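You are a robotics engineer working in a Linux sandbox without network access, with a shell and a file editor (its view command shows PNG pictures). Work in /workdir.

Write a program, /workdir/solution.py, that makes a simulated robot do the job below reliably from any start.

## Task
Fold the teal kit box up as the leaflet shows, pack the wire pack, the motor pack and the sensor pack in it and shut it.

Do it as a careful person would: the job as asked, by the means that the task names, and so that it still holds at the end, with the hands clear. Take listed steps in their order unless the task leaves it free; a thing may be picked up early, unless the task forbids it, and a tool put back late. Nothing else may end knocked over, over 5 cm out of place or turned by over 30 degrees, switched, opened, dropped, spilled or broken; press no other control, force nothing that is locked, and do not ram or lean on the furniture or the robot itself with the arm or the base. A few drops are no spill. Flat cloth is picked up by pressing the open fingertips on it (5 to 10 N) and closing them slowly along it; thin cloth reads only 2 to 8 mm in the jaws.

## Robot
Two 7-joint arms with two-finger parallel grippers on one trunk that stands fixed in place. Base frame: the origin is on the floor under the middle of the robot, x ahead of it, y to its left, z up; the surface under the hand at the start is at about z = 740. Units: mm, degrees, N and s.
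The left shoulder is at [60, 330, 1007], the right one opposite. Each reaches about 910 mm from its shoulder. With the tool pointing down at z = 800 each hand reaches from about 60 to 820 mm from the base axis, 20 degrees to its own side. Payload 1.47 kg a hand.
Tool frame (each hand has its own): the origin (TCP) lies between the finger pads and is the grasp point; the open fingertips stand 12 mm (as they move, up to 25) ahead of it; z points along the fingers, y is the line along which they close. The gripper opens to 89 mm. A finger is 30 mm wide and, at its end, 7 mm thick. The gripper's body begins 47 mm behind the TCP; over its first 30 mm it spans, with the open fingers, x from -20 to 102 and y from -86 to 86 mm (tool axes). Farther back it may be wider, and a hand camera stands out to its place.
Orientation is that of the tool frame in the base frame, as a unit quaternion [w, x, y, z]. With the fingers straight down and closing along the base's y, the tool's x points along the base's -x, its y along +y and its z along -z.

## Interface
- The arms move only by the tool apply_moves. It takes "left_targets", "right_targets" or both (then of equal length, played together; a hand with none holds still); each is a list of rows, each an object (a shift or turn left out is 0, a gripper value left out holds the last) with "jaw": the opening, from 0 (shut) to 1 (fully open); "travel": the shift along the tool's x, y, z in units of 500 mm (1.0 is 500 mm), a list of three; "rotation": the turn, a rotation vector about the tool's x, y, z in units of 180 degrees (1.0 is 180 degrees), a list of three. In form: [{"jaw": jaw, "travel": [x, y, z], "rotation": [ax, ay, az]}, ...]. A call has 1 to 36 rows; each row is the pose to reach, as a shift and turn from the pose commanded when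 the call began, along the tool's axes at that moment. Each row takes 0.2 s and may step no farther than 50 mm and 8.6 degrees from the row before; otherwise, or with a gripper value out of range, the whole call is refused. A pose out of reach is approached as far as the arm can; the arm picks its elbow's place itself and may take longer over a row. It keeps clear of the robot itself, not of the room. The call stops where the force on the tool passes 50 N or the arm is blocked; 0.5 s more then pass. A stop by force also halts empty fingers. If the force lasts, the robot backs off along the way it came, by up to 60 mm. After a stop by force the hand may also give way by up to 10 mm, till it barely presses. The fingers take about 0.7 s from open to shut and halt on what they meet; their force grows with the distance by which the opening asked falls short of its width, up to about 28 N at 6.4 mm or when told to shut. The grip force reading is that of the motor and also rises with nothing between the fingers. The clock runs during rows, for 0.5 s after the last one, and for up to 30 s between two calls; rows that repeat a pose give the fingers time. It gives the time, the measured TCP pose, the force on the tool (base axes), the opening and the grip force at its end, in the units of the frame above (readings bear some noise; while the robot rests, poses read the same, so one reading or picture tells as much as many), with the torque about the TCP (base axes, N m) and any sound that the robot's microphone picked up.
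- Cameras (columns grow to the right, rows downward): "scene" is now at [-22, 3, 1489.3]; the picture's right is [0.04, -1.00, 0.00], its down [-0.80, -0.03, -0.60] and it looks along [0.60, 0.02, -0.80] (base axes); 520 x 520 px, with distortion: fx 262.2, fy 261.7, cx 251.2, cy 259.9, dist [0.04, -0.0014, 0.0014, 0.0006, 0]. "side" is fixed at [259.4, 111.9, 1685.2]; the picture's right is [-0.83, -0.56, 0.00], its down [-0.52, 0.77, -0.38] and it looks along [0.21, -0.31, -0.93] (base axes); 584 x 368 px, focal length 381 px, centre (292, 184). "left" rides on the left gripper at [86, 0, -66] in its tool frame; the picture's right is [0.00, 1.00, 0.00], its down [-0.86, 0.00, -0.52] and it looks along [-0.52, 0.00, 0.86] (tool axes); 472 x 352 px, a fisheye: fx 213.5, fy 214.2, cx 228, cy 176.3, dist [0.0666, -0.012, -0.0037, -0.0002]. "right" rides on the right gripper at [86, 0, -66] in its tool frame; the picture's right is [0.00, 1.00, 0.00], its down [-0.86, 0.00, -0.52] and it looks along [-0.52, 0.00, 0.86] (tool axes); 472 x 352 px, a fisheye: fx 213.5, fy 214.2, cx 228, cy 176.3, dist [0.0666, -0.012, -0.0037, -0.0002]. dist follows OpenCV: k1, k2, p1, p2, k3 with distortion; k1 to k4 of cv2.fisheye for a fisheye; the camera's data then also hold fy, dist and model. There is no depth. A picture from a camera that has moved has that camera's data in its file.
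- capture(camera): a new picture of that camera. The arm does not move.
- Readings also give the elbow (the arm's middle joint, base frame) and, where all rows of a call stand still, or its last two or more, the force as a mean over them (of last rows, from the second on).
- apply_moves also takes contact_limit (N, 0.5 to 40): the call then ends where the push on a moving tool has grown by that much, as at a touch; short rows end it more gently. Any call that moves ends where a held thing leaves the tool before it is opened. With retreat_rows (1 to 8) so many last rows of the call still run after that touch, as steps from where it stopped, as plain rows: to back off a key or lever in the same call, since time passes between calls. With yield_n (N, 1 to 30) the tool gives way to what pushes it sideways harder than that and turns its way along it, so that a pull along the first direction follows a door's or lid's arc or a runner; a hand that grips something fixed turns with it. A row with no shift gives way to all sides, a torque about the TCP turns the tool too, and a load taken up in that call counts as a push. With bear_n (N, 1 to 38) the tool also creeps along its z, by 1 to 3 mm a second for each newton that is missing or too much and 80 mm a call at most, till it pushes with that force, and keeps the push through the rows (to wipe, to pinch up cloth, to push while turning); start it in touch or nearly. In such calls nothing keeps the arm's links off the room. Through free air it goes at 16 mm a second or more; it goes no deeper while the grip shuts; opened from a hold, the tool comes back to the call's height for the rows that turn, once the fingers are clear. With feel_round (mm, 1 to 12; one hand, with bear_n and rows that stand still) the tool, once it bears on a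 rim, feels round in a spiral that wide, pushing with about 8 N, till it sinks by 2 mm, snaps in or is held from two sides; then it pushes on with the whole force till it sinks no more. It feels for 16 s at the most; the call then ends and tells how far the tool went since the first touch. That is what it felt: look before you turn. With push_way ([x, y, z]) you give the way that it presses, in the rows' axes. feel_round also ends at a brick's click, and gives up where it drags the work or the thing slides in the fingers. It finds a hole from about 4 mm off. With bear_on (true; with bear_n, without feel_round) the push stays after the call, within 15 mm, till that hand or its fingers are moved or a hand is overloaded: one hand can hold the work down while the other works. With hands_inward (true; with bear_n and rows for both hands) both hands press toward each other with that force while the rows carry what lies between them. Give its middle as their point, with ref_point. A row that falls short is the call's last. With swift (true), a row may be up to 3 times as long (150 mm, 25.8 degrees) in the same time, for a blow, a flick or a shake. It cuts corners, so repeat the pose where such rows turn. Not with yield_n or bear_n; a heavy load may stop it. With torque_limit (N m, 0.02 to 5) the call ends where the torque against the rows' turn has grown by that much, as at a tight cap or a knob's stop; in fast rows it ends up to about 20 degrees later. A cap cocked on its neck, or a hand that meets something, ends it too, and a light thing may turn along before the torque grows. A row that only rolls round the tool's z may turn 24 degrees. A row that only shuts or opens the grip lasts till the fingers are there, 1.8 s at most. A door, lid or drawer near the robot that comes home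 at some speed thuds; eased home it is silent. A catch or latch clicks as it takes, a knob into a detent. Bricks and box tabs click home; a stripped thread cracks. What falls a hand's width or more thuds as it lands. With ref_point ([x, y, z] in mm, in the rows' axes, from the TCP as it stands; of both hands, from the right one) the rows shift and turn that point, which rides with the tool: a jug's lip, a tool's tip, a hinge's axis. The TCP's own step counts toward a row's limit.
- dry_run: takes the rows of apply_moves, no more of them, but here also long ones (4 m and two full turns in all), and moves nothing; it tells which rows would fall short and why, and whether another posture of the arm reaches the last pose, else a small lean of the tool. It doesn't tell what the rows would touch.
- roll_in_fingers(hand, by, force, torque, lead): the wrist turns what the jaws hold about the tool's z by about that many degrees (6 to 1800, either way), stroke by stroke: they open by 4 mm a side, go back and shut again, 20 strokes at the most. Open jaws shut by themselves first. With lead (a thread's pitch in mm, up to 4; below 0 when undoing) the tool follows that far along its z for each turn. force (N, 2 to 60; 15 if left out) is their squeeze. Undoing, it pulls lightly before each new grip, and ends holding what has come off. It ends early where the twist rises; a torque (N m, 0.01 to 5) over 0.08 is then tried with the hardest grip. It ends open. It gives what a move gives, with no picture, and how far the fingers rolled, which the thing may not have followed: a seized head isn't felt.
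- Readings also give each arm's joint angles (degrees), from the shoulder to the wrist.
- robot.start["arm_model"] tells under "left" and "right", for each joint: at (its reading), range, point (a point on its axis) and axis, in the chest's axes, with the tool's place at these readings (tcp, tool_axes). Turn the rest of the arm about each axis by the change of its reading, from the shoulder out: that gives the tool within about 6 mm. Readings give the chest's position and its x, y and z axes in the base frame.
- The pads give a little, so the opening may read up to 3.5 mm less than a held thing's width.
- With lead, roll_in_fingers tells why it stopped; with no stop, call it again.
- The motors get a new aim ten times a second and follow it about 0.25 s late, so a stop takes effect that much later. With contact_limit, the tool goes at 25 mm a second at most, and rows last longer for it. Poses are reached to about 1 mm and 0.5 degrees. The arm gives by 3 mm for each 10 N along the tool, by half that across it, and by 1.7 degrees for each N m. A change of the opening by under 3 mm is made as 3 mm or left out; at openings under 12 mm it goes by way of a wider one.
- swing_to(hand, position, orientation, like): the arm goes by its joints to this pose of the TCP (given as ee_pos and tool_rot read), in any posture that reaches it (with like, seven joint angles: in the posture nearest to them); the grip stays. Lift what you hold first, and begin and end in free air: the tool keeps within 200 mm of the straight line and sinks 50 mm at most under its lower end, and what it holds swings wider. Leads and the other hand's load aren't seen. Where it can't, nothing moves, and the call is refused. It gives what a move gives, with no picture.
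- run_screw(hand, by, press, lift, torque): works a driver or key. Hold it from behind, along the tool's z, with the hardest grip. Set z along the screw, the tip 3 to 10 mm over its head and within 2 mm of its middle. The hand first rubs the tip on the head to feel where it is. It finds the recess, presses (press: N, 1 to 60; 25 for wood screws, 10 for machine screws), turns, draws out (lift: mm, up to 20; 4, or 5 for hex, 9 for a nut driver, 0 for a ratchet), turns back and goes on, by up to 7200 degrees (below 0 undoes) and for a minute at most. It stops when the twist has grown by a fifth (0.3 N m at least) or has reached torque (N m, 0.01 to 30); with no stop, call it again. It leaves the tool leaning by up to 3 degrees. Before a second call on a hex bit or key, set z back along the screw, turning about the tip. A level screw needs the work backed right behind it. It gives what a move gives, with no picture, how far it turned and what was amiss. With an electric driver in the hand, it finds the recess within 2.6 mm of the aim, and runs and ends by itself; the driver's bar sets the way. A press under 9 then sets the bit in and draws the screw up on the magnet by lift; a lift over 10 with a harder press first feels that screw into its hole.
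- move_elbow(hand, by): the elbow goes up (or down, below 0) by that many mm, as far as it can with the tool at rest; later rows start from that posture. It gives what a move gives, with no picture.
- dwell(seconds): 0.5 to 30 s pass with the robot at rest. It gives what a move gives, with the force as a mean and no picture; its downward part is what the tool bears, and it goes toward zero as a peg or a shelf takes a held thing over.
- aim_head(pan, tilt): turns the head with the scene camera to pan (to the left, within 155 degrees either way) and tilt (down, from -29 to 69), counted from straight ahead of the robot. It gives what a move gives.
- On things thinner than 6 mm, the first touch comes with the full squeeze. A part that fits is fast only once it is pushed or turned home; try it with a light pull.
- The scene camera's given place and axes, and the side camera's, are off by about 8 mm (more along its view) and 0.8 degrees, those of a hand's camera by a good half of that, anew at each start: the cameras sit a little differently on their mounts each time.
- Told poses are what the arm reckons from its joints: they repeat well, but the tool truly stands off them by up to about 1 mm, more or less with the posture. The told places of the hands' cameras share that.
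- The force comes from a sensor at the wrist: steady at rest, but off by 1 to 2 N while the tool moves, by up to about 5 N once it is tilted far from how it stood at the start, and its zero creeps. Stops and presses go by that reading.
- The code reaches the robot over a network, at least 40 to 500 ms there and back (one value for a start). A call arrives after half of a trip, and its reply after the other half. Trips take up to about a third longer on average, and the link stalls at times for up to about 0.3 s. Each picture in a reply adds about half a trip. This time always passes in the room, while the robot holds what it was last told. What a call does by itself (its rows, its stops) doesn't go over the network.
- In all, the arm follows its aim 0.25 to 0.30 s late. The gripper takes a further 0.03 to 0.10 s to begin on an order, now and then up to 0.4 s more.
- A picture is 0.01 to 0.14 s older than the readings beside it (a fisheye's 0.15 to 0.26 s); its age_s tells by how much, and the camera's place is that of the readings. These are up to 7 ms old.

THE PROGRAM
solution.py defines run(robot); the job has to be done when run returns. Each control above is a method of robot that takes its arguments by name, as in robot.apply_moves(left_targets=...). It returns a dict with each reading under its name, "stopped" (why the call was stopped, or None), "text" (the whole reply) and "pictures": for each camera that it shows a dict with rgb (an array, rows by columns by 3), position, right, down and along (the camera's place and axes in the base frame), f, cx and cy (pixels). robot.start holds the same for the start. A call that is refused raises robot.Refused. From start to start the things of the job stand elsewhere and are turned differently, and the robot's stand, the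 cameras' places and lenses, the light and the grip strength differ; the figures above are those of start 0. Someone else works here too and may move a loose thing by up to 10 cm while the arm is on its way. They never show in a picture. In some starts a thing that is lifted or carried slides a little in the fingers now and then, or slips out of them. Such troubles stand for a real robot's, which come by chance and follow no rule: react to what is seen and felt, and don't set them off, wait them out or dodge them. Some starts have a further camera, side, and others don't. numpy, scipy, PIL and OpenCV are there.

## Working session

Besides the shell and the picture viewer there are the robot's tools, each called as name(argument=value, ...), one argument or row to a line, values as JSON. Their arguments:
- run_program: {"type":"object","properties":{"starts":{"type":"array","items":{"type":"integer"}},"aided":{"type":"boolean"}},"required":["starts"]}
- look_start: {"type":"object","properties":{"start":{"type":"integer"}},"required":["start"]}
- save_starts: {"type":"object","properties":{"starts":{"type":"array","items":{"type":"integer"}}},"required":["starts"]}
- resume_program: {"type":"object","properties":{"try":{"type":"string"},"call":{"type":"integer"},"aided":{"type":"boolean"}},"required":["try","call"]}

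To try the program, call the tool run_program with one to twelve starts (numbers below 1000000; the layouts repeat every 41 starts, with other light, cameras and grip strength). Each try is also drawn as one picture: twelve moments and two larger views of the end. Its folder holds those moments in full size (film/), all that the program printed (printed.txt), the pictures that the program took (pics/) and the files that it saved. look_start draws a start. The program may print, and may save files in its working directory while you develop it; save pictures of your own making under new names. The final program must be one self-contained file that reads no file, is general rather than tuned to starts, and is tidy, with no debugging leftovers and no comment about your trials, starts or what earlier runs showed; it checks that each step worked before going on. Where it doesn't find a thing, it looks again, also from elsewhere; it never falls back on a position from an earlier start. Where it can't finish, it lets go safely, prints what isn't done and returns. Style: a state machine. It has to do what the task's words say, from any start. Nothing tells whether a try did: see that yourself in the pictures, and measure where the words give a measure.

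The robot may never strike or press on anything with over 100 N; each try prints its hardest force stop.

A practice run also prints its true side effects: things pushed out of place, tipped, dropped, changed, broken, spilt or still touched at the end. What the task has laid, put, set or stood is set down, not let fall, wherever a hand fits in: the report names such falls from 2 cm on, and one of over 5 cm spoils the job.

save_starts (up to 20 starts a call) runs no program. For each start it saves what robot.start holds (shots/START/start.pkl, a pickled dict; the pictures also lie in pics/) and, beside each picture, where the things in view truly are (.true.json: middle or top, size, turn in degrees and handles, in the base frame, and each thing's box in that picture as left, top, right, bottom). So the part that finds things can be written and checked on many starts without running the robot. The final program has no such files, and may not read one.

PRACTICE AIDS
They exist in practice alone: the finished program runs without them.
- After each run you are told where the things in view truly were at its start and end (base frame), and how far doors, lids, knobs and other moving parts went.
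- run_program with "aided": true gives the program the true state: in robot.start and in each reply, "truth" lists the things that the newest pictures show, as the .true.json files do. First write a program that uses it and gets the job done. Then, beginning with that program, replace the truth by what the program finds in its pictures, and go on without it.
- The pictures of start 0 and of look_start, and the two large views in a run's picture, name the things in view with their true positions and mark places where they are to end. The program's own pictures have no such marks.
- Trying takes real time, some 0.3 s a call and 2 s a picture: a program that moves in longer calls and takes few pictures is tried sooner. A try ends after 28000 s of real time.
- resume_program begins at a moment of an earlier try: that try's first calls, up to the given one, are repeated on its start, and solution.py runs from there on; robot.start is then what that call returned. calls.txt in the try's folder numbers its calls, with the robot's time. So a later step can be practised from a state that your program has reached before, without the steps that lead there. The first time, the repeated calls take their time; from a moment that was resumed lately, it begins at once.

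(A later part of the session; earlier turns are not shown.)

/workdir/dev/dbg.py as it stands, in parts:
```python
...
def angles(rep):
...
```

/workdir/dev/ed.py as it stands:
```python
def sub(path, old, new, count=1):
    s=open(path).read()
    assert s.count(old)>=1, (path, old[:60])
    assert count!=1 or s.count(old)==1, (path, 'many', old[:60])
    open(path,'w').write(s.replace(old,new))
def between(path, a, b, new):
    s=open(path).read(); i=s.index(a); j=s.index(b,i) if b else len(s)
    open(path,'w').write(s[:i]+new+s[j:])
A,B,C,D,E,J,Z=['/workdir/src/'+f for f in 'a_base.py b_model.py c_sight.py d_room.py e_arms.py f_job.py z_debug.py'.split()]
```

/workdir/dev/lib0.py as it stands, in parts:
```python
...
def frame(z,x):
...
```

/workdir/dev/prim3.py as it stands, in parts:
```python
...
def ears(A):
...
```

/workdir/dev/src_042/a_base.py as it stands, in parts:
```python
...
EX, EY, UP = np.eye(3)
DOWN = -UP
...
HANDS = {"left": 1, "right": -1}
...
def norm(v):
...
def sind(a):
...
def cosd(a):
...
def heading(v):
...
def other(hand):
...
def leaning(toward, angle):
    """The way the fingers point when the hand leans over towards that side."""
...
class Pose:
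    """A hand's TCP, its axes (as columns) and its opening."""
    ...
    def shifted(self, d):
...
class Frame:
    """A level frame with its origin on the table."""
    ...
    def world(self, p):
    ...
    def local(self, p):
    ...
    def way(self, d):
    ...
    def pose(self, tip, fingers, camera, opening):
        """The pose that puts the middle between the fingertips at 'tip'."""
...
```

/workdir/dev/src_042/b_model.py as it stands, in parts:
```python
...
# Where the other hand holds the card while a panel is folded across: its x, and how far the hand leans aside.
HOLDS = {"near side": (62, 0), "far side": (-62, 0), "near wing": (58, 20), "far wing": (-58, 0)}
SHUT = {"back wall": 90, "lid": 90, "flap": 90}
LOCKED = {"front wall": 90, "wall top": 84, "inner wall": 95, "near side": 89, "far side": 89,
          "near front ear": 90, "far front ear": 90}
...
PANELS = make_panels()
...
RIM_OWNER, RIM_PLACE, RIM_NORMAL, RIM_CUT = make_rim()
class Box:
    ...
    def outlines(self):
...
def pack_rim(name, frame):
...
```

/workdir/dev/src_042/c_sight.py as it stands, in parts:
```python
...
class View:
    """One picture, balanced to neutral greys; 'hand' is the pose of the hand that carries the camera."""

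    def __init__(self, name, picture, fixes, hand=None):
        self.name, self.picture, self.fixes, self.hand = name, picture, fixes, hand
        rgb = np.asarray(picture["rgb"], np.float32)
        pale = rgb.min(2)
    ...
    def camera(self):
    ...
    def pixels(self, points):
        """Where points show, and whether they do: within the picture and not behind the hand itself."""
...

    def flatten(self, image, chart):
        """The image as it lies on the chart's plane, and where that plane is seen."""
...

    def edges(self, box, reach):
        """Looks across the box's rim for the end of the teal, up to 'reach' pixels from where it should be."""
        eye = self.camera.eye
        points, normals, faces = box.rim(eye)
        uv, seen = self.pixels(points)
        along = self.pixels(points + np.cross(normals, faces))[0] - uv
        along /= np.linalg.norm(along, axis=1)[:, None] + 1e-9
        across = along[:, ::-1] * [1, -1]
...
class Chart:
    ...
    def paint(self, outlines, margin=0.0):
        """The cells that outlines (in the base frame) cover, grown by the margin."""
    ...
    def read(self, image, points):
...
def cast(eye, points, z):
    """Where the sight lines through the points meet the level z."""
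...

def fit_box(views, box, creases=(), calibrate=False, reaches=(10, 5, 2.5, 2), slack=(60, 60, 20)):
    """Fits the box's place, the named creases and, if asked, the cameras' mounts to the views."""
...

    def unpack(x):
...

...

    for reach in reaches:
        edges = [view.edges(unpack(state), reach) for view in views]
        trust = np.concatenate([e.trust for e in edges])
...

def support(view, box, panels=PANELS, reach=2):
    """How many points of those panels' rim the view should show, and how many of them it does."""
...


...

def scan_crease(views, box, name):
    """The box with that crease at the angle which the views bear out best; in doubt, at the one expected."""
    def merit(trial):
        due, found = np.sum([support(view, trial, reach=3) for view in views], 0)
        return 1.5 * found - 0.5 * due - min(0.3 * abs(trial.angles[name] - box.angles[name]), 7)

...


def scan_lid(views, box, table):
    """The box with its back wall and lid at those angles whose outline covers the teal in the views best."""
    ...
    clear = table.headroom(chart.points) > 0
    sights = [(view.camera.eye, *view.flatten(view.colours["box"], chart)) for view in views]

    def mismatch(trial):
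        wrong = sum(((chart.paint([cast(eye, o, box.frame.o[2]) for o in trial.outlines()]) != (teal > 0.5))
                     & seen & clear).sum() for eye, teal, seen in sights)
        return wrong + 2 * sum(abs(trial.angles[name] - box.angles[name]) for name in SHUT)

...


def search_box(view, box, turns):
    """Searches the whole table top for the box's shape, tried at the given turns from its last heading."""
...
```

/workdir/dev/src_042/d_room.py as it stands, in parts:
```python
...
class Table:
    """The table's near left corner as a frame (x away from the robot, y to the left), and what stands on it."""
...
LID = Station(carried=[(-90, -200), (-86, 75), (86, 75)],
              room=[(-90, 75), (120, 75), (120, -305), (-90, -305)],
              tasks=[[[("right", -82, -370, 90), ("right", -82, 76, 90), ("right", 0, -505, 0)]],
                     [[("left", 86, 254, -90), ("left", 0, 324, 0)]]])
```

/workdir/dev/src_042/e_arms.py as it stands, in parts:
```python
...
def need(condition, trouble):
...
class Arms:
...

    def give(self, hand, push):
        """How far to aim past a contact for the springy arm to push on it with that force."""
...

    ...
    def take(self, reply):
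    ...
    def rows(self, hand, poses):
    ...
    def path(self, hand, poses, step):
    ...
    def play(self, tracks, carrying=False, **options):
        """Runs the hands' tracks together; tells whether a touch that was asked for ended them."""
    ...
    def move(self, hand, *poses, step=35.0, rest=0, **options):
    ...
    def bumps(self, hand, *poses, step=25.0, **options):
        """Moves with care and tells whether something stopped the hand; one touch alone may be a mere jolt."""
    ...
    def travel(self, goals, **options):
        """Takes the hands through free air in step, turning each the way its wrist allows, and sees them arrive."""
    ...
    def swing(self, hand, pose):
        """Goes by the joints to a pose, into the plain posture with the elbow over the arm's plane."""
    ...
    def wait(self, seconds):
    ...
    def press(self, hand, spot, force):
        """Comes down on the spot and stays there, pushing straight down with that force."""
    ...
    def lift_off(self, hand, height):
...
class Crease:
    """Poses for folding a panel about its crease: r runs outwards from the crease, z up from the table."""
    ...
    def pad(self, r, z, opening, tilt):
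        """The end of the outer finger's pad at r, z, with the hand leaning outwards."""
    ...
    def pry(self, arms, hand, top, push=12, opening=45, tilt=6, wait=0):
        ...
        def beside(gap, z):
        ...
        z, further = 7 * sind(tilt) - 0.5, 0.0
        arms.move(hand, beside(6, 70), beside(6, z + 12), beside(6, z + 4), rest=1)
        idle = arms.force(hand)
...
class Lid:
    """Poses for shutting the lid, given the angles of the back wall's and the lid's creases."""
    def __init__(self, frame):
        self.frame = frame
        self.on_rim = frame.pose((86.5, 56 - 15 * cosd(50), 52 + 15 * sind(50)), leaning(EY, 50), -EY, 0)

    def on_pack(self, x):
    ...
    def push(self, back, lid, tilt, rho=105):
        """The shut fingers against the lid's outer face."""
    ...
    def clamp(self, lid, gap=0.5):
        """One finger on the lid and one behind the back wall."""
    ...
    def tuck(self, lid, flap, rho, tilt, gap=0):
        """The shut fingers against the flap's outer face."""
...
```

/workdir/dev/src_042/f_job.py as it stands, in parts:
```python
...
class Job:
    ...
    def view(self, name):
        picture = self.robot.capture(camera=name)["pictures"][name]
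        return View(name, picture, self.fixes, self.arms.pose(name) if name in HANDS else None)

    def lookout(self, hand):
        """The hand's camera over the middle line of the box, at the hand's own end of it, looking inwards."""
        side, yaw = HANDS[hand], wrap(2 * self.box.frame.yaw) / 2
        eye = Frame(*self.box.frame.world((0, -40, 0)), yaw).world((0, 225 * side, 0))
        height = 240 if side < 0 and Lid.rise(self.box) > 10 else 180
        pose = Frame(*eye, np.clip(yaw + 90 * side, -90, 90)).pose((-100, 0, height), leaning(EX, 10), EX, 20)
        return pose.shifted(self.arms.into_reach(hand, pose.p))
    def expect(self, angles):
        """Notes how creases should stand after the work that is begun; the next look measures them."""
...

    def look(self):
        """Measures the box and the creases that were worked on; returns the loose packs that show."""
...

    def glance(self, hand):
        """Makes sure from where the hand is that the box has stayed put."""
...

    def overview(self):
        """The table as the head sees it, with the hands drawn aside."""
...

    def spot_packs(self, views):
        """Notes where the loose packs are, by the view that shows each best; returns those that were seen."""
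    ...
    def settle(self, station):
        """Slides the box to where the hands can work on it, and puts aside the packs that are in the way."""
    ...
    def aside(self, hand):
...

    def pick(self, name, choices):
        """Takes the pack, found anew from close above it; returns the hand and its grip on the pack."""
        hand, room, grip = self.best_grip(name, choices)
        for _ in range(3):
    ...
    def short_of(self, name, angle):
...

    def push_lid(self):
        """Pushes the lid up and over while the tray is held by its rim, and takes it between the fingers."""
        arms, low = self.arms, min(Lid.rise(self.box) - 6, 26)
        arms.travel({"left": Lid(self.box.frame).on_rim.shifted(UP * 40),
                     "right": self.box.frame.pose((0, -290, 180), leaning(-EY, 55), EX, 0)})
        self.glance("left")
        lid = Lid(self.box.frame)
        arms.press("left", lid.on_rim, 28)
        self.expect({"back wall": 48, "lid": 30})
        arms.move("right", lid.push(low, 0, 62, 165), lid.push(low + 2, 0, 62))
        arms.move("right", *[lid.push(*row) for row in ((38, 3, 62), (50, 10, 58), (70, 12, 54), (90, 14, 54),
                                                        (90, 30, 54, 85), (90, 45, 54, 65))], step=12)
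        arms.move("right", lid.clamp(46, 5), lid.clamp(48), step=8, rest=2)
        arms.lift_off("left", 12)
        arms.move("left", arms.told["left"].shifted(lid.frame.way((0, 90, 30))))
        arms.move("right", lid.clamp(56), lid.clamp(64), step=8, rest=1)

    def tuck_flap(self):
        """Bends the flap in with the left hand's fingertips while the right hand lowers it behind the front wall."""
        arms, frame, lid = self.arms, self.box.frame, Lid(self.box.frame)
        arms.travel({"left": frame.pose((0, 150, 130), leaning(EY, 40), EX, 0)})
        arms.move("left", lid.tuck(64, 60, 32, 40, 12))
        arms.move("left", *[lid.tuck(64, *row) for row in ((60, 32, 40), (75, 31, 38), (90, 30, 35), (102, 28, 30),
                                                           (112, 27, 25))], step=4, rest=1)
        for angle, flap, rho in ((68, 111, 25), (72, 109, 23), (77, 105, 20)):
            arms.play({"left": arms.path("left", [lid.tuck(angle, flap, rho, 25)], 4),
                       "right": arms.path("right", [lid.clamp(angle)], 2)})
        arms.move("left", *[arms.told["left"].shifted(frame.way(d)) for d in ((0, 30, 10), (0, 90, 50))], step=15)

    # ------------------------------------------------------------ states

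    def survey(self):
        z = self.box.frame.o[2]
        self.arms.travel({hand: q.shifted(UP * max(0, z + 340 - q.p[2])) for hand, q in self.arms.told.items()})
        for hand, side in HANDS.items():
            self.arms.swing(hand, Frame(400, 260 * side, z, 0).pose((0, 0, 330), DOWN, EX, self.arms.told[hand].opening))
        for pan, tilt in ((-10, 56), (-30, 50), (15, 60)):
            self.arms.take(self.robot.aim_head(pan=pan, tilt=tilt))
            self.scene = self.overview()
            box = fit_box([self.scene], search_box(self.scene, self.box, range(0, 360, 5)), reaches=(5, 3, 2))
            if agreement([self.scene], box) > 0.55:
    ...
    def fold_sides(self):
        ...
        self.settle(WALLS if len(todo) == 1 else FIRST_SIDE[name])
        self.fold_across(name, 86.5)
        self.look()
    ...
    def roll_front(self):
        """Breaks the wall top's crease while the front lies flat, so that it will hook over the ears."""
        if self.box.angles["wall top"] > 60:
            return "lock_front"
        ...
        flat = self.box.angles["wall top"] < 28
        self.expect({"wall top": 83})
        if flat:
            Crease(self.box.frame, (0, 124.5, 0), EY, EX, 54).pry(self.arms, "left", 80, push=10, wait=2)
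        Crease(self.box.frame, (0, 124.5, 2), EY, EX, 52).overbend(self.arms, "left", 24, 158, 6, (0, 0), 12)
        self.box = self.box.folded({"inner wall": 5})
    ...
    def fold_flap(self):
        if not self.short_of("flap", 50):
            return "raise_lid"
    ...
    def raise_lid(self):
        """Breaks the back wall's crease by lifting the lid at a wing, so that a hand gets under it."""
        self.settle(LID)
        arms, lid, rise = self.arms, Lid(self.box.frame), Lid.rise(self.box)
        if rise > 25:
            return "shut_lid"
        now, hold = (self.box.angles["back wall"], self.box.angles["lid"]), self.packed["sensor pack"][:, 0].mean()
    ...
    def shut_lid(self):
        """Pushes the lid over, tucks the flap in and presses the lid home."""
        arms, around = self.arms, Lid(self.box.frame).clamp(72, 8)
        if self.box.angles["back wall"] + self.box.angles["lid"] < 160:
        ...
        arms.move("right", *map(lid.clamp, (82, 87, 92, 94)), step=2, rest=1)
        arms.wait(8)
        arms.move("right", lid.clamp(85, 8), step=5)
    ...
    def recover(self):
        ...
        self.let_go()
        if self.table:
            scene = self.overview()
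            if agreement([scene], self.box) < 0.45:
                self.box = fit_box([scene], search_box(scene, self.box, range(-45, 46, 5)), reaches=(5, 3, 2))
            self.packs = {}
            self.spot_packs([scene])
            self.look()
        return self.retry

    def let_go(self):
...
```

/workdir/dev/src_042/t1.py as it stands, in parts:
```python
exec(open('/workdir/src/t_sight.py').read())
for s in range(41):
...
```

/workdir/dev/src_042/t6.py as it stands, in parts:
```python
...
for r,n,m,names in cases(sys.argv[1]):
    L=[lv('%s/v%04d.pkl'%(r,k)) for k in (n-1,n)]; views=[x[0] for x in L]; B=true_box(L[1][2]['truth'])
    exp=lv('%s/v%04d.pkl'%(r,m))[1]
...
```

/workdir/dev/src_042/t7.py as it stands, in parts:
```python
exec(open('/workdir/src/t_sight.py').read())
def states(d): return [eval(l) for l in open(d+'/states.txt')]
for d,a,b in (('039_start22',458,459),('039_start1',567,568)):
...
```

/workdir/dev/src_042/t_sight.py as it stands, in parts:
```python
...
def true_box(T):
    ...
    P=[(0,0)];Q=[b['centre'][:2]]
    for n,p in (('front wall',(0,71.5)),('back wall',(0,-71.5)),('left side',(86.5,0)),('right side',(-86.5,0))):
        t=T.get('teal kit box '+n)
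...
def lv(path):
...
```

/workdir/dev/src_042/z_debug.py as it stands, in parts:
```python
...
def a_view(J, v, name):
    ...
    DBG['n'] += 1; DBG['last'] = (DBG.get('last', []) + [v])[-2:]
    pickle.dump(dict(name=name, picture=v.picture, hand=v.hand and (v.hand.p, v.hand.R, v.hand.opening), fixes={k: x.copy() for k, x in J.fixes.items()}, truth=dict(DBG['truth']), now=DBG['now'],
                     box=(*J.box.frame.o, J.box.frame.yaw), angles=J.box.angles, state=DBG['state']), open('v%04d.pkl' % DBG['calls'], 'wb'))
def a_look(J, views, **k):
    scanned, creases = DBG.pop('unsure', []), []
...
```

```bash
cd /workdir && sed -n 30,48p src/t_sight.py | cut -c1-240 && cat > /tmp/e1.py <<'EOF'
exec(open('/workdir/dev/ed.py').read())
sub(B, 'SHUT = {"back wall": 90, "lid": 90, "flap": 90}', 'SHUT = {"back wall": 90, "lid": 90, "flap": 90}\nCOVER = (*SHUT, "near wing", "far wing")')
sub(B, '"near wing": (58, 20)', '"near wing": (58, 26)')
sub(C, '''    """One picture, balanced to neutral greys; 'hand' is the pose of the hand that carries the camera."""

    def __init__(self, name, picture, fixes, hand=None):
        self.name, self.picture, self.fixes, self.hand = name, picture, fixes, hand
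''', '''    """One picture, balanced to neutral greys.

    'hand' is the pose of the hand that carries the camera, and 'bulk' lists balls that fill the arms in view."""

    def __init__(self, name, picture, fixes, hand=None, bulk=()):
        self.name, self.picture, self.fixes, self.hand, self.bulk = name, picture, fixes, hand, bulk
''')
sub(C, '''    def flatten(self, image, chart):''', '''    def unblocked(self, points):
        """Whether the sight lines to the points pass clear of the arms."""
        eye = self.camera.eye
        ways, clear = points - eye, np.ones(points.shape[:-1], bool)
        for centre, radius in self.bulk:
            share = np.clip(ways @ (centre - eye) / (ways * ways).sum(-1), 0, 1)
            clear &= np.linalg.norm(eye + ways * share[..., None] - centre, axis=-1) > radius
        return clear

    def flatten(self, image, chart):''')
sub(C, '''    def edges(self, box, reach):
''', '''    def edges(self, box, reach, without=()):
''')
sub(C, '''        uv, seen = self.pixels(points)
        along =''', '''        uv, seen = self.pixels(points)
        seen &= self.unblocked(points) & np.array([name not in without for name in PANELS])[RIM_OWNER]
        along =''')
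sub(C, '''reaches=(10, 5, 2.5, 2), slack=(60, 60, 20)):''', '''reaches=(10, 5, 2.5, 2), slack=(60, 60, 20), without=()):''')
sub(C, '''view.edges(unpack(state), reach) for''', '''view.edges(unpack(state), reach, without) for''')
between(C, 'def support(', 'def scan_crease', '''def support(views, box, reach=2):
    """How many points of the box's rim the views should show, and how many of them they do."""
    edges = [view.edges(box, reach) for view in views]
    return sum(len(e.due) for e in edges), sum(len(e.which) for e in edges)


def agreement(views, box):
    due, found = support(views, box)
    return found / (due + 2)


''')
sub(C, 'due, found = np.sum([support(view, trial, reach=3) for view in views], 0)', 'due, found = support(views, trial, 3)')
EOF
python3 /tmp/e1.py && cat > src/t9.py <<'EOF'
exec(open('/workdir/src/t_sight.py').read())
import os,re
def states(d): return [eval(l) for l in open(d+'/states.txt')]
for d in sorted(glob.glob('/workdir/runs/042_*')):
    s=states(d)[-1]['job']; T=Table.__new__(Table); T.frame=Frame(*s['table'][0]); T.leaflet=s['table'][1]
    ns=sorted(int(f[-8:-4]) for f in glob.glob(d+'/v*.pkl')); k=0
    for n in ns:
        if n+1 not in ns: continue
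        (v1,box,D),(v2,_,_)=lv(d+'/v%04d.pkl'%n),lv(d+'/v%04d.pkl'%(n+1))
        if (v1.name,v2.name)!=('left','right') or box.angles['back wall']<10: continue
        k+=1
        if k>5: break
        views=[v1,v2]; B=true_box(D['truth']); o='%s %d %s prior%s exp(%d %d) true(%d %d)'%(d[-2:],n,D['state'][:5],np.round(B.frame.local(box.frame.o)[:2]),box.angles['back wall'],box.angles['lid'],B.angles['back wall'],B.angles['lid'])
        for w in ((),COVER):
            b=fit_box(views,box,without=w); e0=B.frame.local(b.frame.o)[:2]
            b=scan_lid(views,b,T); b=fit_box(views,b,list(SHUT),reaches=(4,3,2))
            o+=' | %s>%s (%d %d) %.2f'%(np.round(e0),np.round(B.frame.local(b.frame.o)[:2]),b.angles['back wall'],b.angles['lid'],agreement(views,b))
        print(o.replace('. ',' ').replace('.]',']').replace('-0','0').replace('  ',' '),flush=True)
EOF
python3 src/t9.py
```

```text
    for n in PANELS:
        m='teal kit box '+n.replace('near','right').replace('far','left').replace('wing','lid wing').replace('flap','lid flap')
        if m in T: B.angles[n]=float(T[m]['now'])
    return B
def load(path,fx=None):
    p=pickle.load(open(path,'rb')); r=p.get('reply'); fx=fx if fx is not None else {c:np.zeros(6) for c in ('left','right','scene')}
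    name,hand='scene',None
    if p.get('model')=='fisheye':
        R=np.array([p['right'],p['down'],p['along']]).T@np.array([[0,1,0],[-0.857,0,-0.515],[-0.515,0,0.857]])
        name=p.get('name','left'); hand=Pose(p['position']-R@vec(86,0,-66),R,p.get('opening',50))
    return View(name,p,fx,hand),{t['name']:t for t in p.get('truth') or []}
def sheet(ims,path,cols=3):
    h=max(i.shape[0] for i in ims); w=max(i.shape[1] for i in ims)
    ims=[np.pad(i,((0,h-i.shape[0]),(0,w-i.shape[1]),(0,0))) for i in ims]
    while len(ims)%cols: ims.append(ims[0]*0)
    Image.fromarray(np.vstack([np.hstack(ims[i:i+cols]) for i in range(0,len(ims),cols)])).save(path)
def lv(path):
    d=pickle.load(open(path,'rb')); v=View(d['name'],d['picture'],d['fixes'],d['hand'] and Pose(*d['hand']))
    return v,Box(Frame(*d['box']),d['angles']),d
t1 584 raise prior[-1 0] exp(30 0) true(31 0) | [-2 1]>[-1 0] (27 6) 0.83 | [-1 0]>[-1 0] (27 6) 0.83
t1 612 check prior[-1 -8] exp(90 90) true(87 94) | [-1 0]>[-1 0] (92 86) 0.82 | [-2 0]>[-1 0] (92 86) 0.82
13 498 raise prior[-1 -1] exp(30 0) true(32 0) | [1 4]>[ 1 -1] (30 2) 0.88 | [ 1 -1]>[ 1 -1] (30 3) 0.88
13 527 check prior[0 -6] exp(90 90) true(87 94) | [-2 -2]>[-1 -1] (89 89) 0.76 | [ 1 -2]>[0 -1] (88 90) 0.77
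16 452 raise prior[-1 0] exp(30 0) true(33 0) | [1 1]>[0 0] (30 3) 0.91 | [0 0]>[1 0] (30 3) 0.91
16 481 check prior[ 0 -8] exp(90 90) true(87 94) | [ 0 0]>[ 0 0] (87 91) 0.86 | [ 1 0]>[ 0 0] (87 91) 0.86
19 450 raise prior[-2 -2] exp(30 0) true(32 0) | [0 6]>[ 0 -1] (29 4) 0.82 | [ 0 -1]>[ 0 -1] (29 4) 0.82
19 479 check prior[0 -6] exp(90 90) true(87 94) | [ 0 0]>[0 0] (89 89) 0.80 | [0 0]>[0 0] (88 88) 0.84
t2 438 raise prior[0 0] exp(30 0) true(33 0) | [-1 0]>[-1 0] (31 3) 0.91 | [-1 0]>[-1 0] (31 3) 0.91
t2 467 check prior[0 -6] exp(90 90) true(87 94) | [ 1 -1]>[0 -1] (89 88) 0.81 | [ 0 -1]>[0 -1] (89 88) 0.81
21 547 raise prior[-1 -2] exp(30 0) true(31 0) | [0 3]>[ 0 -1] (28 4) 0.85 | [ 0 0]>[ 0 -1] (28 5) 0.85
21 563 recov prior[-1 -3] exp(31 0) true(27 0) | [ 1 -1]>[ 1 -2] (25 4) 0.84 | [ 1 -1]>[ 1 -2] (25 3) 0.84
21 580 recov prior[-2 0] exp(48 30) true(44 26) | [-1 -2]>[ 0 -1] (25 33) 0.87 | [-1 -1]>[ 0 -1] (25 33) 0.87
21 592 raise prior[ 0 -2] exp(26 32) true(30 26) | [ 0 -2]>[ 0 -1] (25 33) 0.88 | [ 0 -1]>[ 0 -1] (25 33) 0.88
21 621 check prior[ 0 -14] exp(90 90) true(85 76) | [ 1 0]>[ 1 -1] (88 73) 0.80 | [ 1 -1]>[ 1 -1] (88 73) 0.80
32 463 raise prior[0 -2] exp(30 0) true(32 0) | [0 3]>[0 -1] (29 5) 0.83 | [0 -2]>[0 -1] (29 5) 0.83
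32 479 recov prior[0 -1] exp(29 5) true(29 0) | [0 -2]>[0 -1] (21 13) 0.81 | [0 -1]>[0 -1] (21 13) 0.81
32 491 raise prior[ 0 -2] exp(29 5) true(29 0) | [0 -2]>[0 -1] (20 14) 0.82 | [0 -2]>[0 -1] (20 14) 0.83
32 520 check prior[ -1 -16] exp(90 90) true(53 51) | [ 0 -8]>[ 0 -5] (55 47) 0.79 | [ 0 -2]>[ 0 -2] (52 50) 0.91
32 537 recov prior[-2 41] exp(48 30) true(51 51) | [0 47]>[0 46] (48 32) 0.41 | [0 54]>[0 47] (47 33) 0.42
34 485 raise prior[0 -2] exp(30 0) true(31 0) | [-1 4]>[-1 0] (19 20) 0.82 | [-1 0]>[-1 0] (20 20) 0.81
34 514 check prior[ 1 -12] exp(90 90) true(57 44) | [-1 -7]>[-1 -1] (52 42) 0.96 | [-1 0]>[-1 0] (51 43) 0.94
34 531 recov prior[-2 27] exp(48 30) true(50 44) | [-1 37]>[-1 38] (55 18) 0.43 | [-1 34]>[-1 1] (50 44) 0.93
34 537 recov prior[-2 26] exp(48 30) true(50 44) | [-1 29]>[-1 1] (50 44) 0.94 | [-1 29]>[-1 0] (51 43) 0.99
34 553 recov prior[-2 22] exp(48 30) true(50 44) | [-1 25]>[-1 1] (51 44) 0.96 | [-1 39]>[-1 42] (52 22) 0.42
```

```bash
cd /workdir && cat > /tmp/e2.py <<'EOF'
exec(open('/workdir/dev/ed.py').read())
sub(C, '''    sights = [(view.camera.eye, *view.flatten(view.colours["box"], chart)) for view in views]

    def mismatch(trial):
        wrong = sum(((chart.paint([cast(eye, o, box.frame.o[2]) for o in trial.outlines()]) != (teal > 0.5))
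                     & seen & clear).sum() for eye, teal, seen in sights)
''', '''    sights = [(view.camera.eye, *view.flatten(view.colours["box"], chart), view.unblocked(chart.points) & clear)
              for view in views]

    def mismatch(trial):
        wrong = sum(((chart.paint([cast(eye, o, box.frame.o[2]) for o in trial.outlines()]) != (teal > 0.5))
                     & seen & free).sum() for eye, teal, seen, free in sights)
''')
sub(E, '''    def give(self, hand, push):''', '''    def bulk(self, hand):
        """Balls that roughly fill the hand and its forearm."""
        q, half = self.pose(hand), self.pose(hand).opening / 2
        balls = (((0, 0, 5), 15 + half), ((0, 0, -25), 22 + half), ((0, 0, -90), 70), ((85, 0, -75), 40),
                 ((0, 0, -170), 55))
        forearm = np.linspace(q.p - q.R[:, 2] * 246, self.reply[hand + "_elbow"], 6)
        return [(q.p + q.R @ centre, radius) for centre, radius in balls] + [(centre, 55) for centre in forearm]

    def give(self, hand, push):''')
sub(E, '''        self.frame = frame
        self.on_rim = frame.pose((86.5, 56 - 15 * cosd(50), 52 + 15 * sind(50)), leaning(EY, 50), -EY, 0)
''', '''        self.frame, self.back = frame, Crease(frame, (0, -71.5, 0), -EY, EX, 53)
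        self.on_wall = frame.pose((0, 65 - 15 * cosd(58), 54 + 15 * sind(58)), leaning(EY, 58), -EY, 0)
''')
sub(D, '[[("left", 86, 254, -90), ("left", 0, 324, 0)]]])', '[[("left", 0, 285, -90), ("left", 0, 324, 0)]]])')
sub(B, '''LOCKED = {''', '''# Tucking the flap in: the lid's and the flap's angle, how far from its crease the flap is pushed, the hand's lean.
TUCK = ((64, 60, 32, 40), (64, 75, 31, 38), (64, 90, 30, 35), (64, 102, 28, 30), (64, 112, 27, 25),
        (68, 111, 25, 25), (72, 109, 23, 25), (77, 105, 20, 25), (82, 96, 9, 25))
LOCKED = {''')

sub(J, '''        return View(name, picture, self.fixes, self.arms.pose(name) if name in HANDS else None)
''', '''        return View(name, picture, self.fixes, self.arms.pose(name) if name in HANDS else None,
                    [ball for hand in HANDS if hand != name for ball in self.arms.bulk(hand)])
''')
sub(J, '''        eye = Frame(*self.box.frame.world((0, -40, 0)), yaw).world((0, 225 * side, 0))
        height = 240 if side < 0 and Lid.rise(self.box) > 10 else 180
''', '''        over_lid = side * cosd(self.box.frame.yaw) < 0
        distance = 285 if over_lid and self.unsure == ["flap"] else 225
        height = 240 if over_lid and Lid.rise(self.box) > 10 else 180
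        eye = Frame(*self.box.frame.world((0, -40, 0)), yaw).world((0, distance * side, 0))
''')
between(J, '    def look(self):', '    def glance(', '''    def measure(self, views, box):
        """Fits the box's place to the views, and the creases that were worked on."""
        if "lid" in self.unsure:
            box = scan_lid(views, fit_box(views, box, without=COVER), self.table)
        else:
            box = fit_box(views, box)
            for name in self.unsure:
                box = scan_crease(views, box, name)
        return fit_box(views, box, self.unsure, reaches=(4, 3, 2))

    def look(self, *guesses):
        """Measures the box with both hands' cameras; returns the loose packs that show."""
        self.arms.travel({hand: self.lookout(hand) for hand in HANDS})
        views = [self.view(hand) for hand in HANDS]
        box = max((self.measure(views, guess) for guess in (self.box, *guesses)), key=lambda b: agreement(views, b))
        need(agreement(views, box) > 0.52, "the box isn't where it was")
        self.box, self.unsure = box, []
        return self.spot_packs(views)

''')
between(J, '    def overview(self):', '    def spot_packs(', '''    def clear_view(self):
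        """Draws the hands up and aside, out of the head's view, and the arms into their plain posture."""
        arms, z = self.arms, self.box.frame.o[2]
        goals = {hand: Frame(400, 260 * side, z, 0).pose((0, 0, 330), DOWN, EX, 40) for hand, side in HANDS.items()}
        with suppress(Setback):
            arms.travel({hand: q.shifted(UP * max(0, z + 280 - q.p[2])) for hand, q in arms.told.items()})
            arms.travel({hand: Pose(goals[hand].p, q.R, 40) for hand, q in arms.told.items()})
        for hand in HANDS:
            arms.swing(hand, goals[hand])

''')
sub(J, '''    def pick(self, name, choices):
        """Takes the pack, found anew from close above it; returns the hand and its grip on the pack."""
''', '''    def draw_in(self, name):
        """Pulls the pack closer with the shut fingers behind it, if it lies beyond the reach of an upright hand."""
        arms, pack = self.arms, self.packs[name]
        hand = min(HANDS, key=lambda h: norm(pack.o - arms.shoulders[h]))
        ray = Frame(*arms.shoulders[hand][:2], pack.o[2], heading(pack.o - arms.shoulders[hand]))
        if ray.local(pack.o)[0] > 690:
            poses = [ray.pose((r, 0, 11), leaning(-EX, (r - 670) / 4.2), EY * HANDS[hand], 0)
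                     for r in np.linspace(ray.local(pack_rim(name, pack))[:, 0].max() + 30, 675, 6)]
            arms.travel({hand: poses[0].shifted(UP * 70), other(hand): self.aside(other(hand))})
            need(not arms.bumps(hand, poses[0]), f"a finger landed on the {name}")
            self.packs[name] = Frame(*ray.world((640, 0, 0)), pack.yaw)
            arms.move(hand, *poses, poses[-1].shifted(ray.way(EX * 12)), step=12)
            arms.lift_off(hand, 90)

    def pick(self, name, choices):
        """Takes the pack, found anew from close above it; returns the hand and its grip on the pack."""
        self.draw_in(name)
''')
between(J, '    def push_lid(self):', '    # ------------------------------------------------------------ states', '''    def push_lid(self):
        """Pushes the lid up and over while the front wall is held down, and takes it between the fingers.

        A lid that is creased already is pushed at its hinge, or its wings would come down on the ears."""
        arms, rise = self.arms, Lid.rise(self.box)
        arms.travel({"left": Lid(self.box.frame).on_wall.shifted(UP * 40),
                     "right": self.box.frame.pose((0, -290, 180), leaning(-EY, 55), EX, 0)})
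        self.glance("left")
        lid, low = Lid(self.box.frame), np.clip(rise - 10, 20, 26)
        arms.press("left", lid.on_wall, 20)
        self.expect({"back wall": 48, "lid": 30, "flap": 62})
        if rise < 60:
            need(not arms.bumps("right", lid.push(low, 0, 62, 165), lid.push(low, 0, 62)), "a finger met the lid's end")
            arms.move("right", *[lid.push(*row) for row in ((38, 3, 62), (50, 10, 58), (70, 12, 54), (90, 14, 54),
                                                            (90, 30, 54, 85), (90, 45, 54, 65))], step=12)
            arms.move("right", lid.clamp(46, 5), step=8)
        else:
            arms.move("right", lid.back.pad(100, 50, 0, 57))
            arms.move("right", *[lid.back.pad(r, 47, opening, 57) for r, opening in ((5.5, 0), (2, 25), (2, 80))],
                      step=8, rest=3)
        arms.move("right", lid.clamp(48), step=8, rest=2)
        arms.lift_off("left", 12)
        arms.move("left", arms.told["left"].shifted(lid.frame.way((0, 90, 30))))

    def tuck_flap(self, rows):
        """Bends the flap in with the left hand's fingertips while the right hand lowers it behind the front wall."""
        arms, frame, lid = self.arms, self.box.frame, Lid(self.box.frame)
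        arms.move("right", lid.clamp(rows[0][0] - 8), lid.clamp(rows[0][0]), step=8, rest=1)
        arms.travel({"left": frame.pose((0, 150, 130), leaning(EY, 40), EX, 0)})
        arms.move("left", lid.tuck(*rows[0], gap=20))
        arms.move("left", lid.tuck(*rows[0]), step=4)
        for row in rows:
            arms.play({"left": arms.path("left", [lid.tuck(*row)], 4),
                       "right": arms.path("right", [lid.clamp(row[0] + 3)], 2)})
        arms.move("left", *[arms.told["left"].shifted(frame.way(d)) for d in ((0, 30, 10), (0, 90, 50))], step=15)

''')
between(J, '    def survey(self):', '            box = fit_box([self.scene], search_box', '''    def survey(self):
        self.clear_view()
        for pan, tilt in ((-10, 56), (-30, 50), (15, 60)):
            self.arms.take(self.robot.aim_head(pan=pan, tilt=tilt))
            self.scene = self.view("scene")
''')
sub(J, 'if not self.short_of("flap", 50):', 'if not self.short_of("flap", 45):')
sub(J, '''        self.settle(LID)
        arms, lid, rise = self.arms, Lid(self.box.frame), Lid.rise(self.box)
        if rise > 25:
''', '''        if Lid.rise(self.box) < 60:
            self.settle(LID)
        arms, lid, rise = self.arms, Lid(self.box.frame), Lid.rise(self.box)
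        if rise > 27:
''')
between(J, '        arms, around = self.arms, Lid(self.box.frame).clamp(72, 8)', '        arms.wait(8)', '''        arms, angle = self.arms, self.box.angles["back wall"] + self.box.angles["lid"] - 90
        if angle < 52:
            self.push_lid()
        else:
            around = Lid(self.box.frame).clamp(min(angle - 6, 64), 8)
            arms.travel({"right": around.shifted(UP * 80)})
            arms.move("right", around, step=12)
        self.expect(SHUT)
        self.tuck_flap(TUCK if angle < 66 else TUCK[-3:])
        lid = Lid(self.box.frame)
        arms.move("right", *map(lid.clamp, (87, 92, 94)), step=2, rest=1)
''')
between(J, '        if self.table:\n            scene = self.overview()', '        return self.retry', '''        if self.table:
            self.clear_view()
            scene, self.packs = self.view("scene"), {}
            self.spot_packs([scene])
            found = fit_box([scene], search_box(scene, self.box, range(-45, 46, 5)), reaches=(5, 3, 2))
            if agreement([scene], found) > max(0.55, agreement([scene], self.box) + 0.2):
                self.box, found = found, self.box
            self.look(found)
''')
sub(J, 'self.fold_across(name, 86.5)', 'self.fold_across(name, 88)')
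sub(J, '''        if self.box.angles["wall top"] > 60:''', '''        if self.box.angles["wall top"] > 55:''')
sub(J, 'self.expect({"wall top": 83})', 'self.expect({"wall top": 68})')
sub(J, '"left", 24, 158, 6, (0, 0), 12)', '"left", 24, 134, 6, (0, 0), 12)')
sub(Z, "hand=v.hand and", "bulk=v.bulk, hand=v.hand and")
sub(Z, "def a_look(J, views, **k):", "def a_look(J, views, *a, **k):")
sub('/workdir/src/t_sight.py', "d['hand'] and Pose(*d['hand']))", "d['hand'] and Pose(*d['hand']),d.get('bulk',()))")
EOF
python3 /tmp/e2.py && ./build.py && grep -n "overview\|on_rim" src/[a-h]_*.py src/z_debug.py
```

```text
1742 lines
```

```bash
cd /workdir && cat > /tmp/e3.py <<'EOF'
exec(open('/workdir/dev/ed.py').read())
sub(J, '''        over_lid = side * cosd(self.box.frame.yaw) < 0
        distance = 285 if over_lid and self.unsure == ["flap"] else 225
        height = 240 if over_lid and Lid.rise(self.box) > 10 else 180
''', '''        distance = 285 if side < 0 and self.unsure == ["flap"] else 225
        height = 240 if side < 0 and Lid.rise(self.box) > 10 else 180
''')
sub(J, 'self.fold_across(name, 88)', 'self.fold_across(name, 89)')
sub(J, 'self.expect({"wall top": 68})', 'self.expect({"wall top": 72})')
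sub(J, '"left", 24, 134, 6, (0, 0), 12)', '"left", 24, 140, 6, (0, 0), 12)')
sub(J, '''        if self.box.angles["wall top"] > 55:''', '''        if self.box.angles["wall top"] > 60:''')
sub(E, 'arms.move(hand, beside(6, 70), beside(6, z + 12), beside(6, z + 4), rest=1)', 'arms.move(hand, *[beside(6 + rise * sind(tilt), z + rise) for rise in (70, 12, 4)], rest=1)')
EOF
python3 /tmp/e3.py && ./build.py
```

```text
1741 lines
```

run_program(
  starts=[21,32,34,36,27,13,3,5,6,7,8,9],
  aided=true,
)

```text
start 21: the program ran to its end; ended at 1178 s after 521 calls; force stops 1, the hardest at 50 N; side effects: none; picture: runs/043_start21/film.png
truly, at the start (base frame, mm): teal kit box middle [377.0, -262.0, 741.0], turned -157.0 degrees; wire pack middle [336.0, 66.0, 749.0], turned -146.0 degrees; teal kit box inside top [378.0, -264.0, 743.0], turned -157.0 degrees; motor pack middle [455.0, 6.0, 751.0], turned 161.0 degrees; sensor pack middle [631.0, 22.0, 749.0], turned -63.0 degrees; teal kit box back wall middle [415.0, -352.0, 741.0], turned to -0.0 degrees (shut 90.0, open 0.0); teal kit box left back ear middle [518.0, -308.0, 741.0], turned to 0.0 degrees (shut 90.0, open 0.0); teal kit box lid middle [450.0, -437.0, 741.0], turned to -0.0 degrees (shut 90.0, open 0.0); teal kit box right back ear middle [311.0, -394.0, 741.0], turned to 0.0 degrees (shut 90.0, open 0.0); teal kit box left side middle [481.0, -219.0, 741.0], turned to -0.0 degrees (shut 90.0, open 0.0); teal kit box left front ear middle [443.0, -129.0, 741.0], turned to -0.0 degrees (shut 90.0, open 0.0); teal kit box left lid wing middle [545.0, -401.0, 741.0], turned to 0.0 degrees (shut 90.0, open 0.0); teal kit box right side middle [274.0, -305.0, 741.0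], turned to -0.0 degrees (shut 90.0, open 0.0); ceiling light key middle [789.0, -50.0, 1100.0], slid to -0.0 (shut 0.0, open 2.0); teal kit box right lid wing middle [358.0, -478.0, 741.0], turned to 0.0 degrees (shut 90.0, open 0.0); box leaflet middle [692.0, -347.0, 873.0], turned -90.0 degrees
truly, at the end (base frame, mm): teal kit box middle [410.0, 18.0, 741.0], turned -177.0 degrees; wire pack middle [363.0, 11.0, 752.0], turned -87.0 degrees; teal kit box inside top [410.0, 16.0, 743.0], turned -177.0 degrees; motor pack middle [409.0, 17.0, 754.0], turned -87.0 degrees; sensor pack middle [458.0, 20.0, 752.0], turned -87.0 degrees; teal kit box wall top middle [407.0, 86.0, 792.0], turned to 93.7 degrees (shut 90.0, open 0.0); teal kit box front wall middle [407.0, 89.0, 767.0], turned to 89.5 degrees (shut 90.0, open 0.0); teal kit box inner wall middle [407.0, 82.0, 767.0], turned to 85.5 degrees (shut 90.0, open 0.0); teal kit box lid middle [411.0, 10.0, 789.0], turned to 95.1 degrees (shut 90.0, open 0.0); teal kit box lid flap middle [407.0, 78.0, 765.0], turned to 84.6 degrees (shut 90.0, open 0.0); teal kit box right front ear middle [350.0, 83.0, 767.0], turned to 89.6 degrees (shut 90.0, open 0.0); teal kit box left front ear middle [464.0, 89.0, 767.0], turned to 89.6 degrees (shut 90.0, open 0.0); teal kit box right lid wing middle [328.0, 9.0, 770.0], turned to 89.6 degrees (shut 90.0, open 0.0); teal kit box left lid wing middle [492.0, 17.0, 770.0], turned to 90.1 degrees (shut 90.0, open 0.0); teal kit box right side middle [324.0, 13.0, 767.0], turned to 89.7 degrees (shut 90.0, open 0.0); teal kit box left side middle [497.0, 22.0, 767.0], turned to 89.7 degrees (shut 90.0, open 0.0)
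truly, parts that move: teal kit box back wall turns from 90 (shut) to 0 (open) degrees: -0 at the start, -0.7 to 90.5 on the way, 87.7 at the end; teal kit box left back ear turns from 90 (shut) to 0 (open) degrees: 0 at the start, -27.9 to 143.7 on the way, 89.5 at the end; teal kit box lid turns from 90 (shut) to 0 (open) degrees: -0 at the start, -0.4 to 95.1 on the way, 95.1 at the end; teal kit box right back ear turns from 90 (shut) to 0 (open) degrees: 0 at the start, -27.6 to 151.9 on the way, 89.5 at the end; teal kit box left side turns from 90 (shut) to 0 (open) degrees: -0 at the start, -0 to 146.8 on the way, 89.7 at the end; teal kit box left front ear turns from 90 (shut) to 0 (open) degrees: -0 at the start, -27.9 to 147.1 on the way, 89.6 at the end; teal kit box left lid wing turns from 90 (shut) to 0 (open) degrees: 0 at the start, 0 to 153.3 on the way, 90.1 at the end; teal kit box right side turns from 90 (shut) to 0 (open) degrees: -0 at the start, -0 to 146.1 on the way, 89.7 at the end
Setback in fold_sides: stopped in row 12 (right hand): the force on the tool passed its limit at 50 N (the readings are from after the stop); the commanded pose is now the measured one
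Setback in shut_lid: the hand found no hold
The box is folded, packed and shut.

start 32: the program ran to its end; ended at 1028 s after 513 calls; force stops 0; side effects: none; picture: runs/043_start32/film.png
truly, at the start (base frame, mm): teal kit box middle [363.0, -243.0, 741.0], turned 169.0 degrees; wire pack middle [379.0, 101.0, 749.0], turned -172.0 degrees; teal kit box inside top [363.0, -245.0, 743.0], turned 169.0 degrees; motor pack middle [453.0, 16.0, 751.0], turned 74.0 degrees; sensor pack middle [554.0, -18.0, 749.0], turned -28.0 degrees; teal kit box left back ear middle [455.0, -360.0, 741.0], turned to 0.0 degrees (shut 90.0, open 0.0); teal kit box inner wall middle [393.0, -92.0, 741.0], turned to -0.0 degrees (shut 90.0, open 0.0); teal kit box back wall middle [345.0, -339.0, 741.0], turned to -0.0 degrees (shut 90.0, open 0.0); teal kit box left side middle [473.0, -265.0, 741.0], turned to -0.0 degrees (shut 90.0, open 0.0); teal kit box wall top middle [387.0, -120.0, 741.0], turned to -0.0 degrees (shut 90.0, open 0.0); teal kit box left lid wing middle [426.0, -452.0, 741.0], turned to 0.0 degrees (shut 90.0, open 0.0); teal kit box lid middle [327.0, -429.0, 741.0], turned to -0.0 degrees (shut 90.0, open 0.0); box leaflet middle [680.0, -388.0, 873.0], turned -95.0 degrees; teal kit box front wall middle [382.0, -148.0, 741.0], turned to -0.0 degrees (shut 90.0, open 0.0); teal kit box left front ear middle [492.0, -169.0, 741.0], turned to -0.0 degrees (shut 90.0, open 0.0); teal kit box right back ear middle [235.0, -317.0, 741.0], turned to 0.0 degrees (shut 90.0, open 0.0)
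truly, at the end (base frame, mm): teal kit box middle [429.0, 11.0, 741.0], turned -179.0 degrees; wire pack middle [383.0, 10.0, 752.0], turned -89.0 degrees; teal kit box inside top [429.0, 9.0, 743.0], turned -179.0 degrees; motor pack middle [429.0, 11.0, 754.0], turned 92.0 degrees; sensor pack middle [480.0, 12.0, 752.0], turned -89.0 degrees; teal kit box wall top middle [428.0, 79.0, 792.0], turned to 93.7 degrees (shut 90.0, open 0.0); teal kit box front wall middle [428.0, 83.0, 767.0], turned to 89.5 degrees (shut 90.0, open 0.0); teal kit box lid middle [429.0, 4.0, 790.0], turned to 94.7 degrees (shut 90.0, open 0.0); teal kit box inner wall middle [428.0, 76.0, 767.0], turned to 85.5 degrees (shut 90.0, open 0.0); teal kit box lid flap middle [428.0, 71.0, 766.0], turned to 85.0 degrees (shut 90.0, open 0.0); teal kit box right front ear middle [370.0, 79.0, 767.0], turned to 89.6 degrees (shut 90.0, open 0.0); teal kit box left front ear middle [485.0, 80.0, 767.0], turned to 89.6 degrees (shut 90.0, open 0.0); teal kit box right lid wing middle [347.0, 5.0, 770.0], turned to 89.5 degrees (shut 90.0, open 0.0); teal kit box left lid wing middle [510.0, 7.0, 770.0], turned to 92.0 degrees (shut 90.0, open 0.0); teal kit box right side middle [342.0, 10.0, 767.0], turned to 89.7 degrees (shut 90.0, open 0.0); teal kit box left side middle [515.0, 12.0, 767.0], turned to 89.7 degrees (shut 90.0, open 0.0)
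truly, parts that move: teal kit box left back ear turns from 90 (shut) to 0 (open) degrees: 0 at the start, -45.8 to 145.2 on the way, 89.5 at the end; teal kit box inner wall turns from 90 (shut) to 0 (open) degrees: -0 at the start, -1.6 to 110 on the way, 85.5 at the end; teal kit box back wall turns from 90 (shut) to 0 (open) degrees: -0 at the start, -0.4 to 90.5 on the way, 87.7 at the end; teal kit box left side turns from 90 (shut) to 0 (open) degrees: -0 at the start, -0 to 151.1 on the way, 89.7 at the end; teal kit box wall top turns from 90 (shut) to 0 (open) degrees: -0 at the start, -0 to 127.8 on the way, 93.7 at the end; teal kit box left lid wing turns from 90 (shut) to 0 (open) degrees: 0 at the start, 0 to 155.9 on the way, 92 at the end; teal kit box lid turns from 90 (shut) to 0 (open) degrees: -0 at the start, -0.2 to 94.7 on the way, 94.7 at the end; teal kit box front wall turns from 90 (shut) to 0 (open) degrees: -0 at the start, -0.1 to 90.5 on the way, 89.5 at the end
The box is folded, packed and shut.

start 34: the program ran to its end; ended at 1088 s after 493 calls; force stops 0; side effects: none; picture: runs/043_start34/film.png
truly, at the start (base frame, mm): teal kit box middle [411.0, -163.0, 741.0], turned -179.0 degrees; wire pack middle [402.0, 91.0, 749.0], turned 172.0 degrees; teal kit box inside top [411.0, -164.0, 743.0], turned -179.0 degrees; motor pack middle [512.0, 66.0, 751.0], turned 158.0 degrees; sensor pack middle [593.0, -17.0, 749.0], turned -18.0 degrees; teal kit box back wall middle [412.0, -260.0, 741.0], turned to -0.0 degrees (shut 90.0, open 0.0); teal kit box right back ear middle [300.0, -261.0, 741.0], turned to 0.0 degrees (shut 90.0, open 0.0); teal kit box inner wall middle [409.0, -8.0,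 741.0], turned to -0.0 degrees (shut 90.0, open 0.0); teal kit box lid middle [414.0, -352.0, 741.0], turned to -0.0 degrees (shut 90.0, open 0.0); teal kit box right side middle [299.0, -164.0, 741.0], turned to -0.0 degrees (shut 90.0, open 0.0); teal kit box left back ear middle [524.0, -258.0, 741.0], turned to 0.0 degrees (shut 90.0, open 0.0); teal kit box right lid wing middle [313.0, -356.0, 741.0], turned to 0.0 degrees (shut 90.0, open 0.0); teal kit box wall top middle [409.0, -36.0, 741.0], turned to -0.0 degrees (shut 90.0, open 0.0); teal kit box left side middle [523.0, -161.0, 741.0], turned to -0.0 degrees (shut 90.0, open 0.0); teal kit box left lid wing middle [515.0, -353.0, 741.0], turned to 0.0 degrees (shut 90.0, open 0.0); teal kit box front wall middle [410.0, -65.0, 741.0], turned to -0.0 degrees (shut 90.0, open 0.0)
truly, at the end (base frame, mm): teal kit box middle [408.0, -7.0, 741.0], turned -179.0 degrees; wire pack middle [360.0, -7.0, 752.0], turned 92.0 degrees; teal kit box inside top [408.0, -9.0, 743.0], turned -179.0 degrees; motor pack middle [407.0, -6.0, 754.0], turned -89.0 degrees; sensor pack middle [459.0, -7.0, 752.0], turned -90.0 degrees; teal kit box wall top middle [408.0, 61.0, 792.0], turned to 93.6 degrees (shut 90.0, open 0.0); teal kit box front wall middle [408.0, 65.0, 767.0], turned to 89.5 degrees (shut 90.0, open 0.0); teal kit box inner wall middle [408.0, 57.0, 767.0], turned to 85.6 degrees (shut 90.0, open 0.0); teal kit box lid middle [408.0, -14.0, 790.0], turned to 94.5 degrees (shut 90.0, open 0.0); teal kit box lid flap middle [408.0, 53.0, 767.0], turned to 85.3 degrees (shut 90.0, open 0.0); teal kit box left front ear middle [465.0, 62.0, 767.0], turned to 89.6 degrees (shut 90.0, open 0.0); teal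 kit box right front ear middle [350.0, 61.0, 767.0], turned to 89.6 degrees (shut 90.0, open 0.0); teal kit box left lid wing middle [490.0, -11.0, 771.0], turned to 90.5 degrees (shut 90.0, open 0.0); teal kit box right lid wing middle [326.0, -13.0, 771.0], turned to 88.6 degrees (shut 90.0, open 0.0); teal kit box left side middle [495.0, -6.0, 767.0], turned to 89.6 degrees (shut 90.0, open 0.0); teal kit box right side middle [322.0, -8.0, 767.0], turned to 89.6 degrees (shut 90.0, open 0.0)
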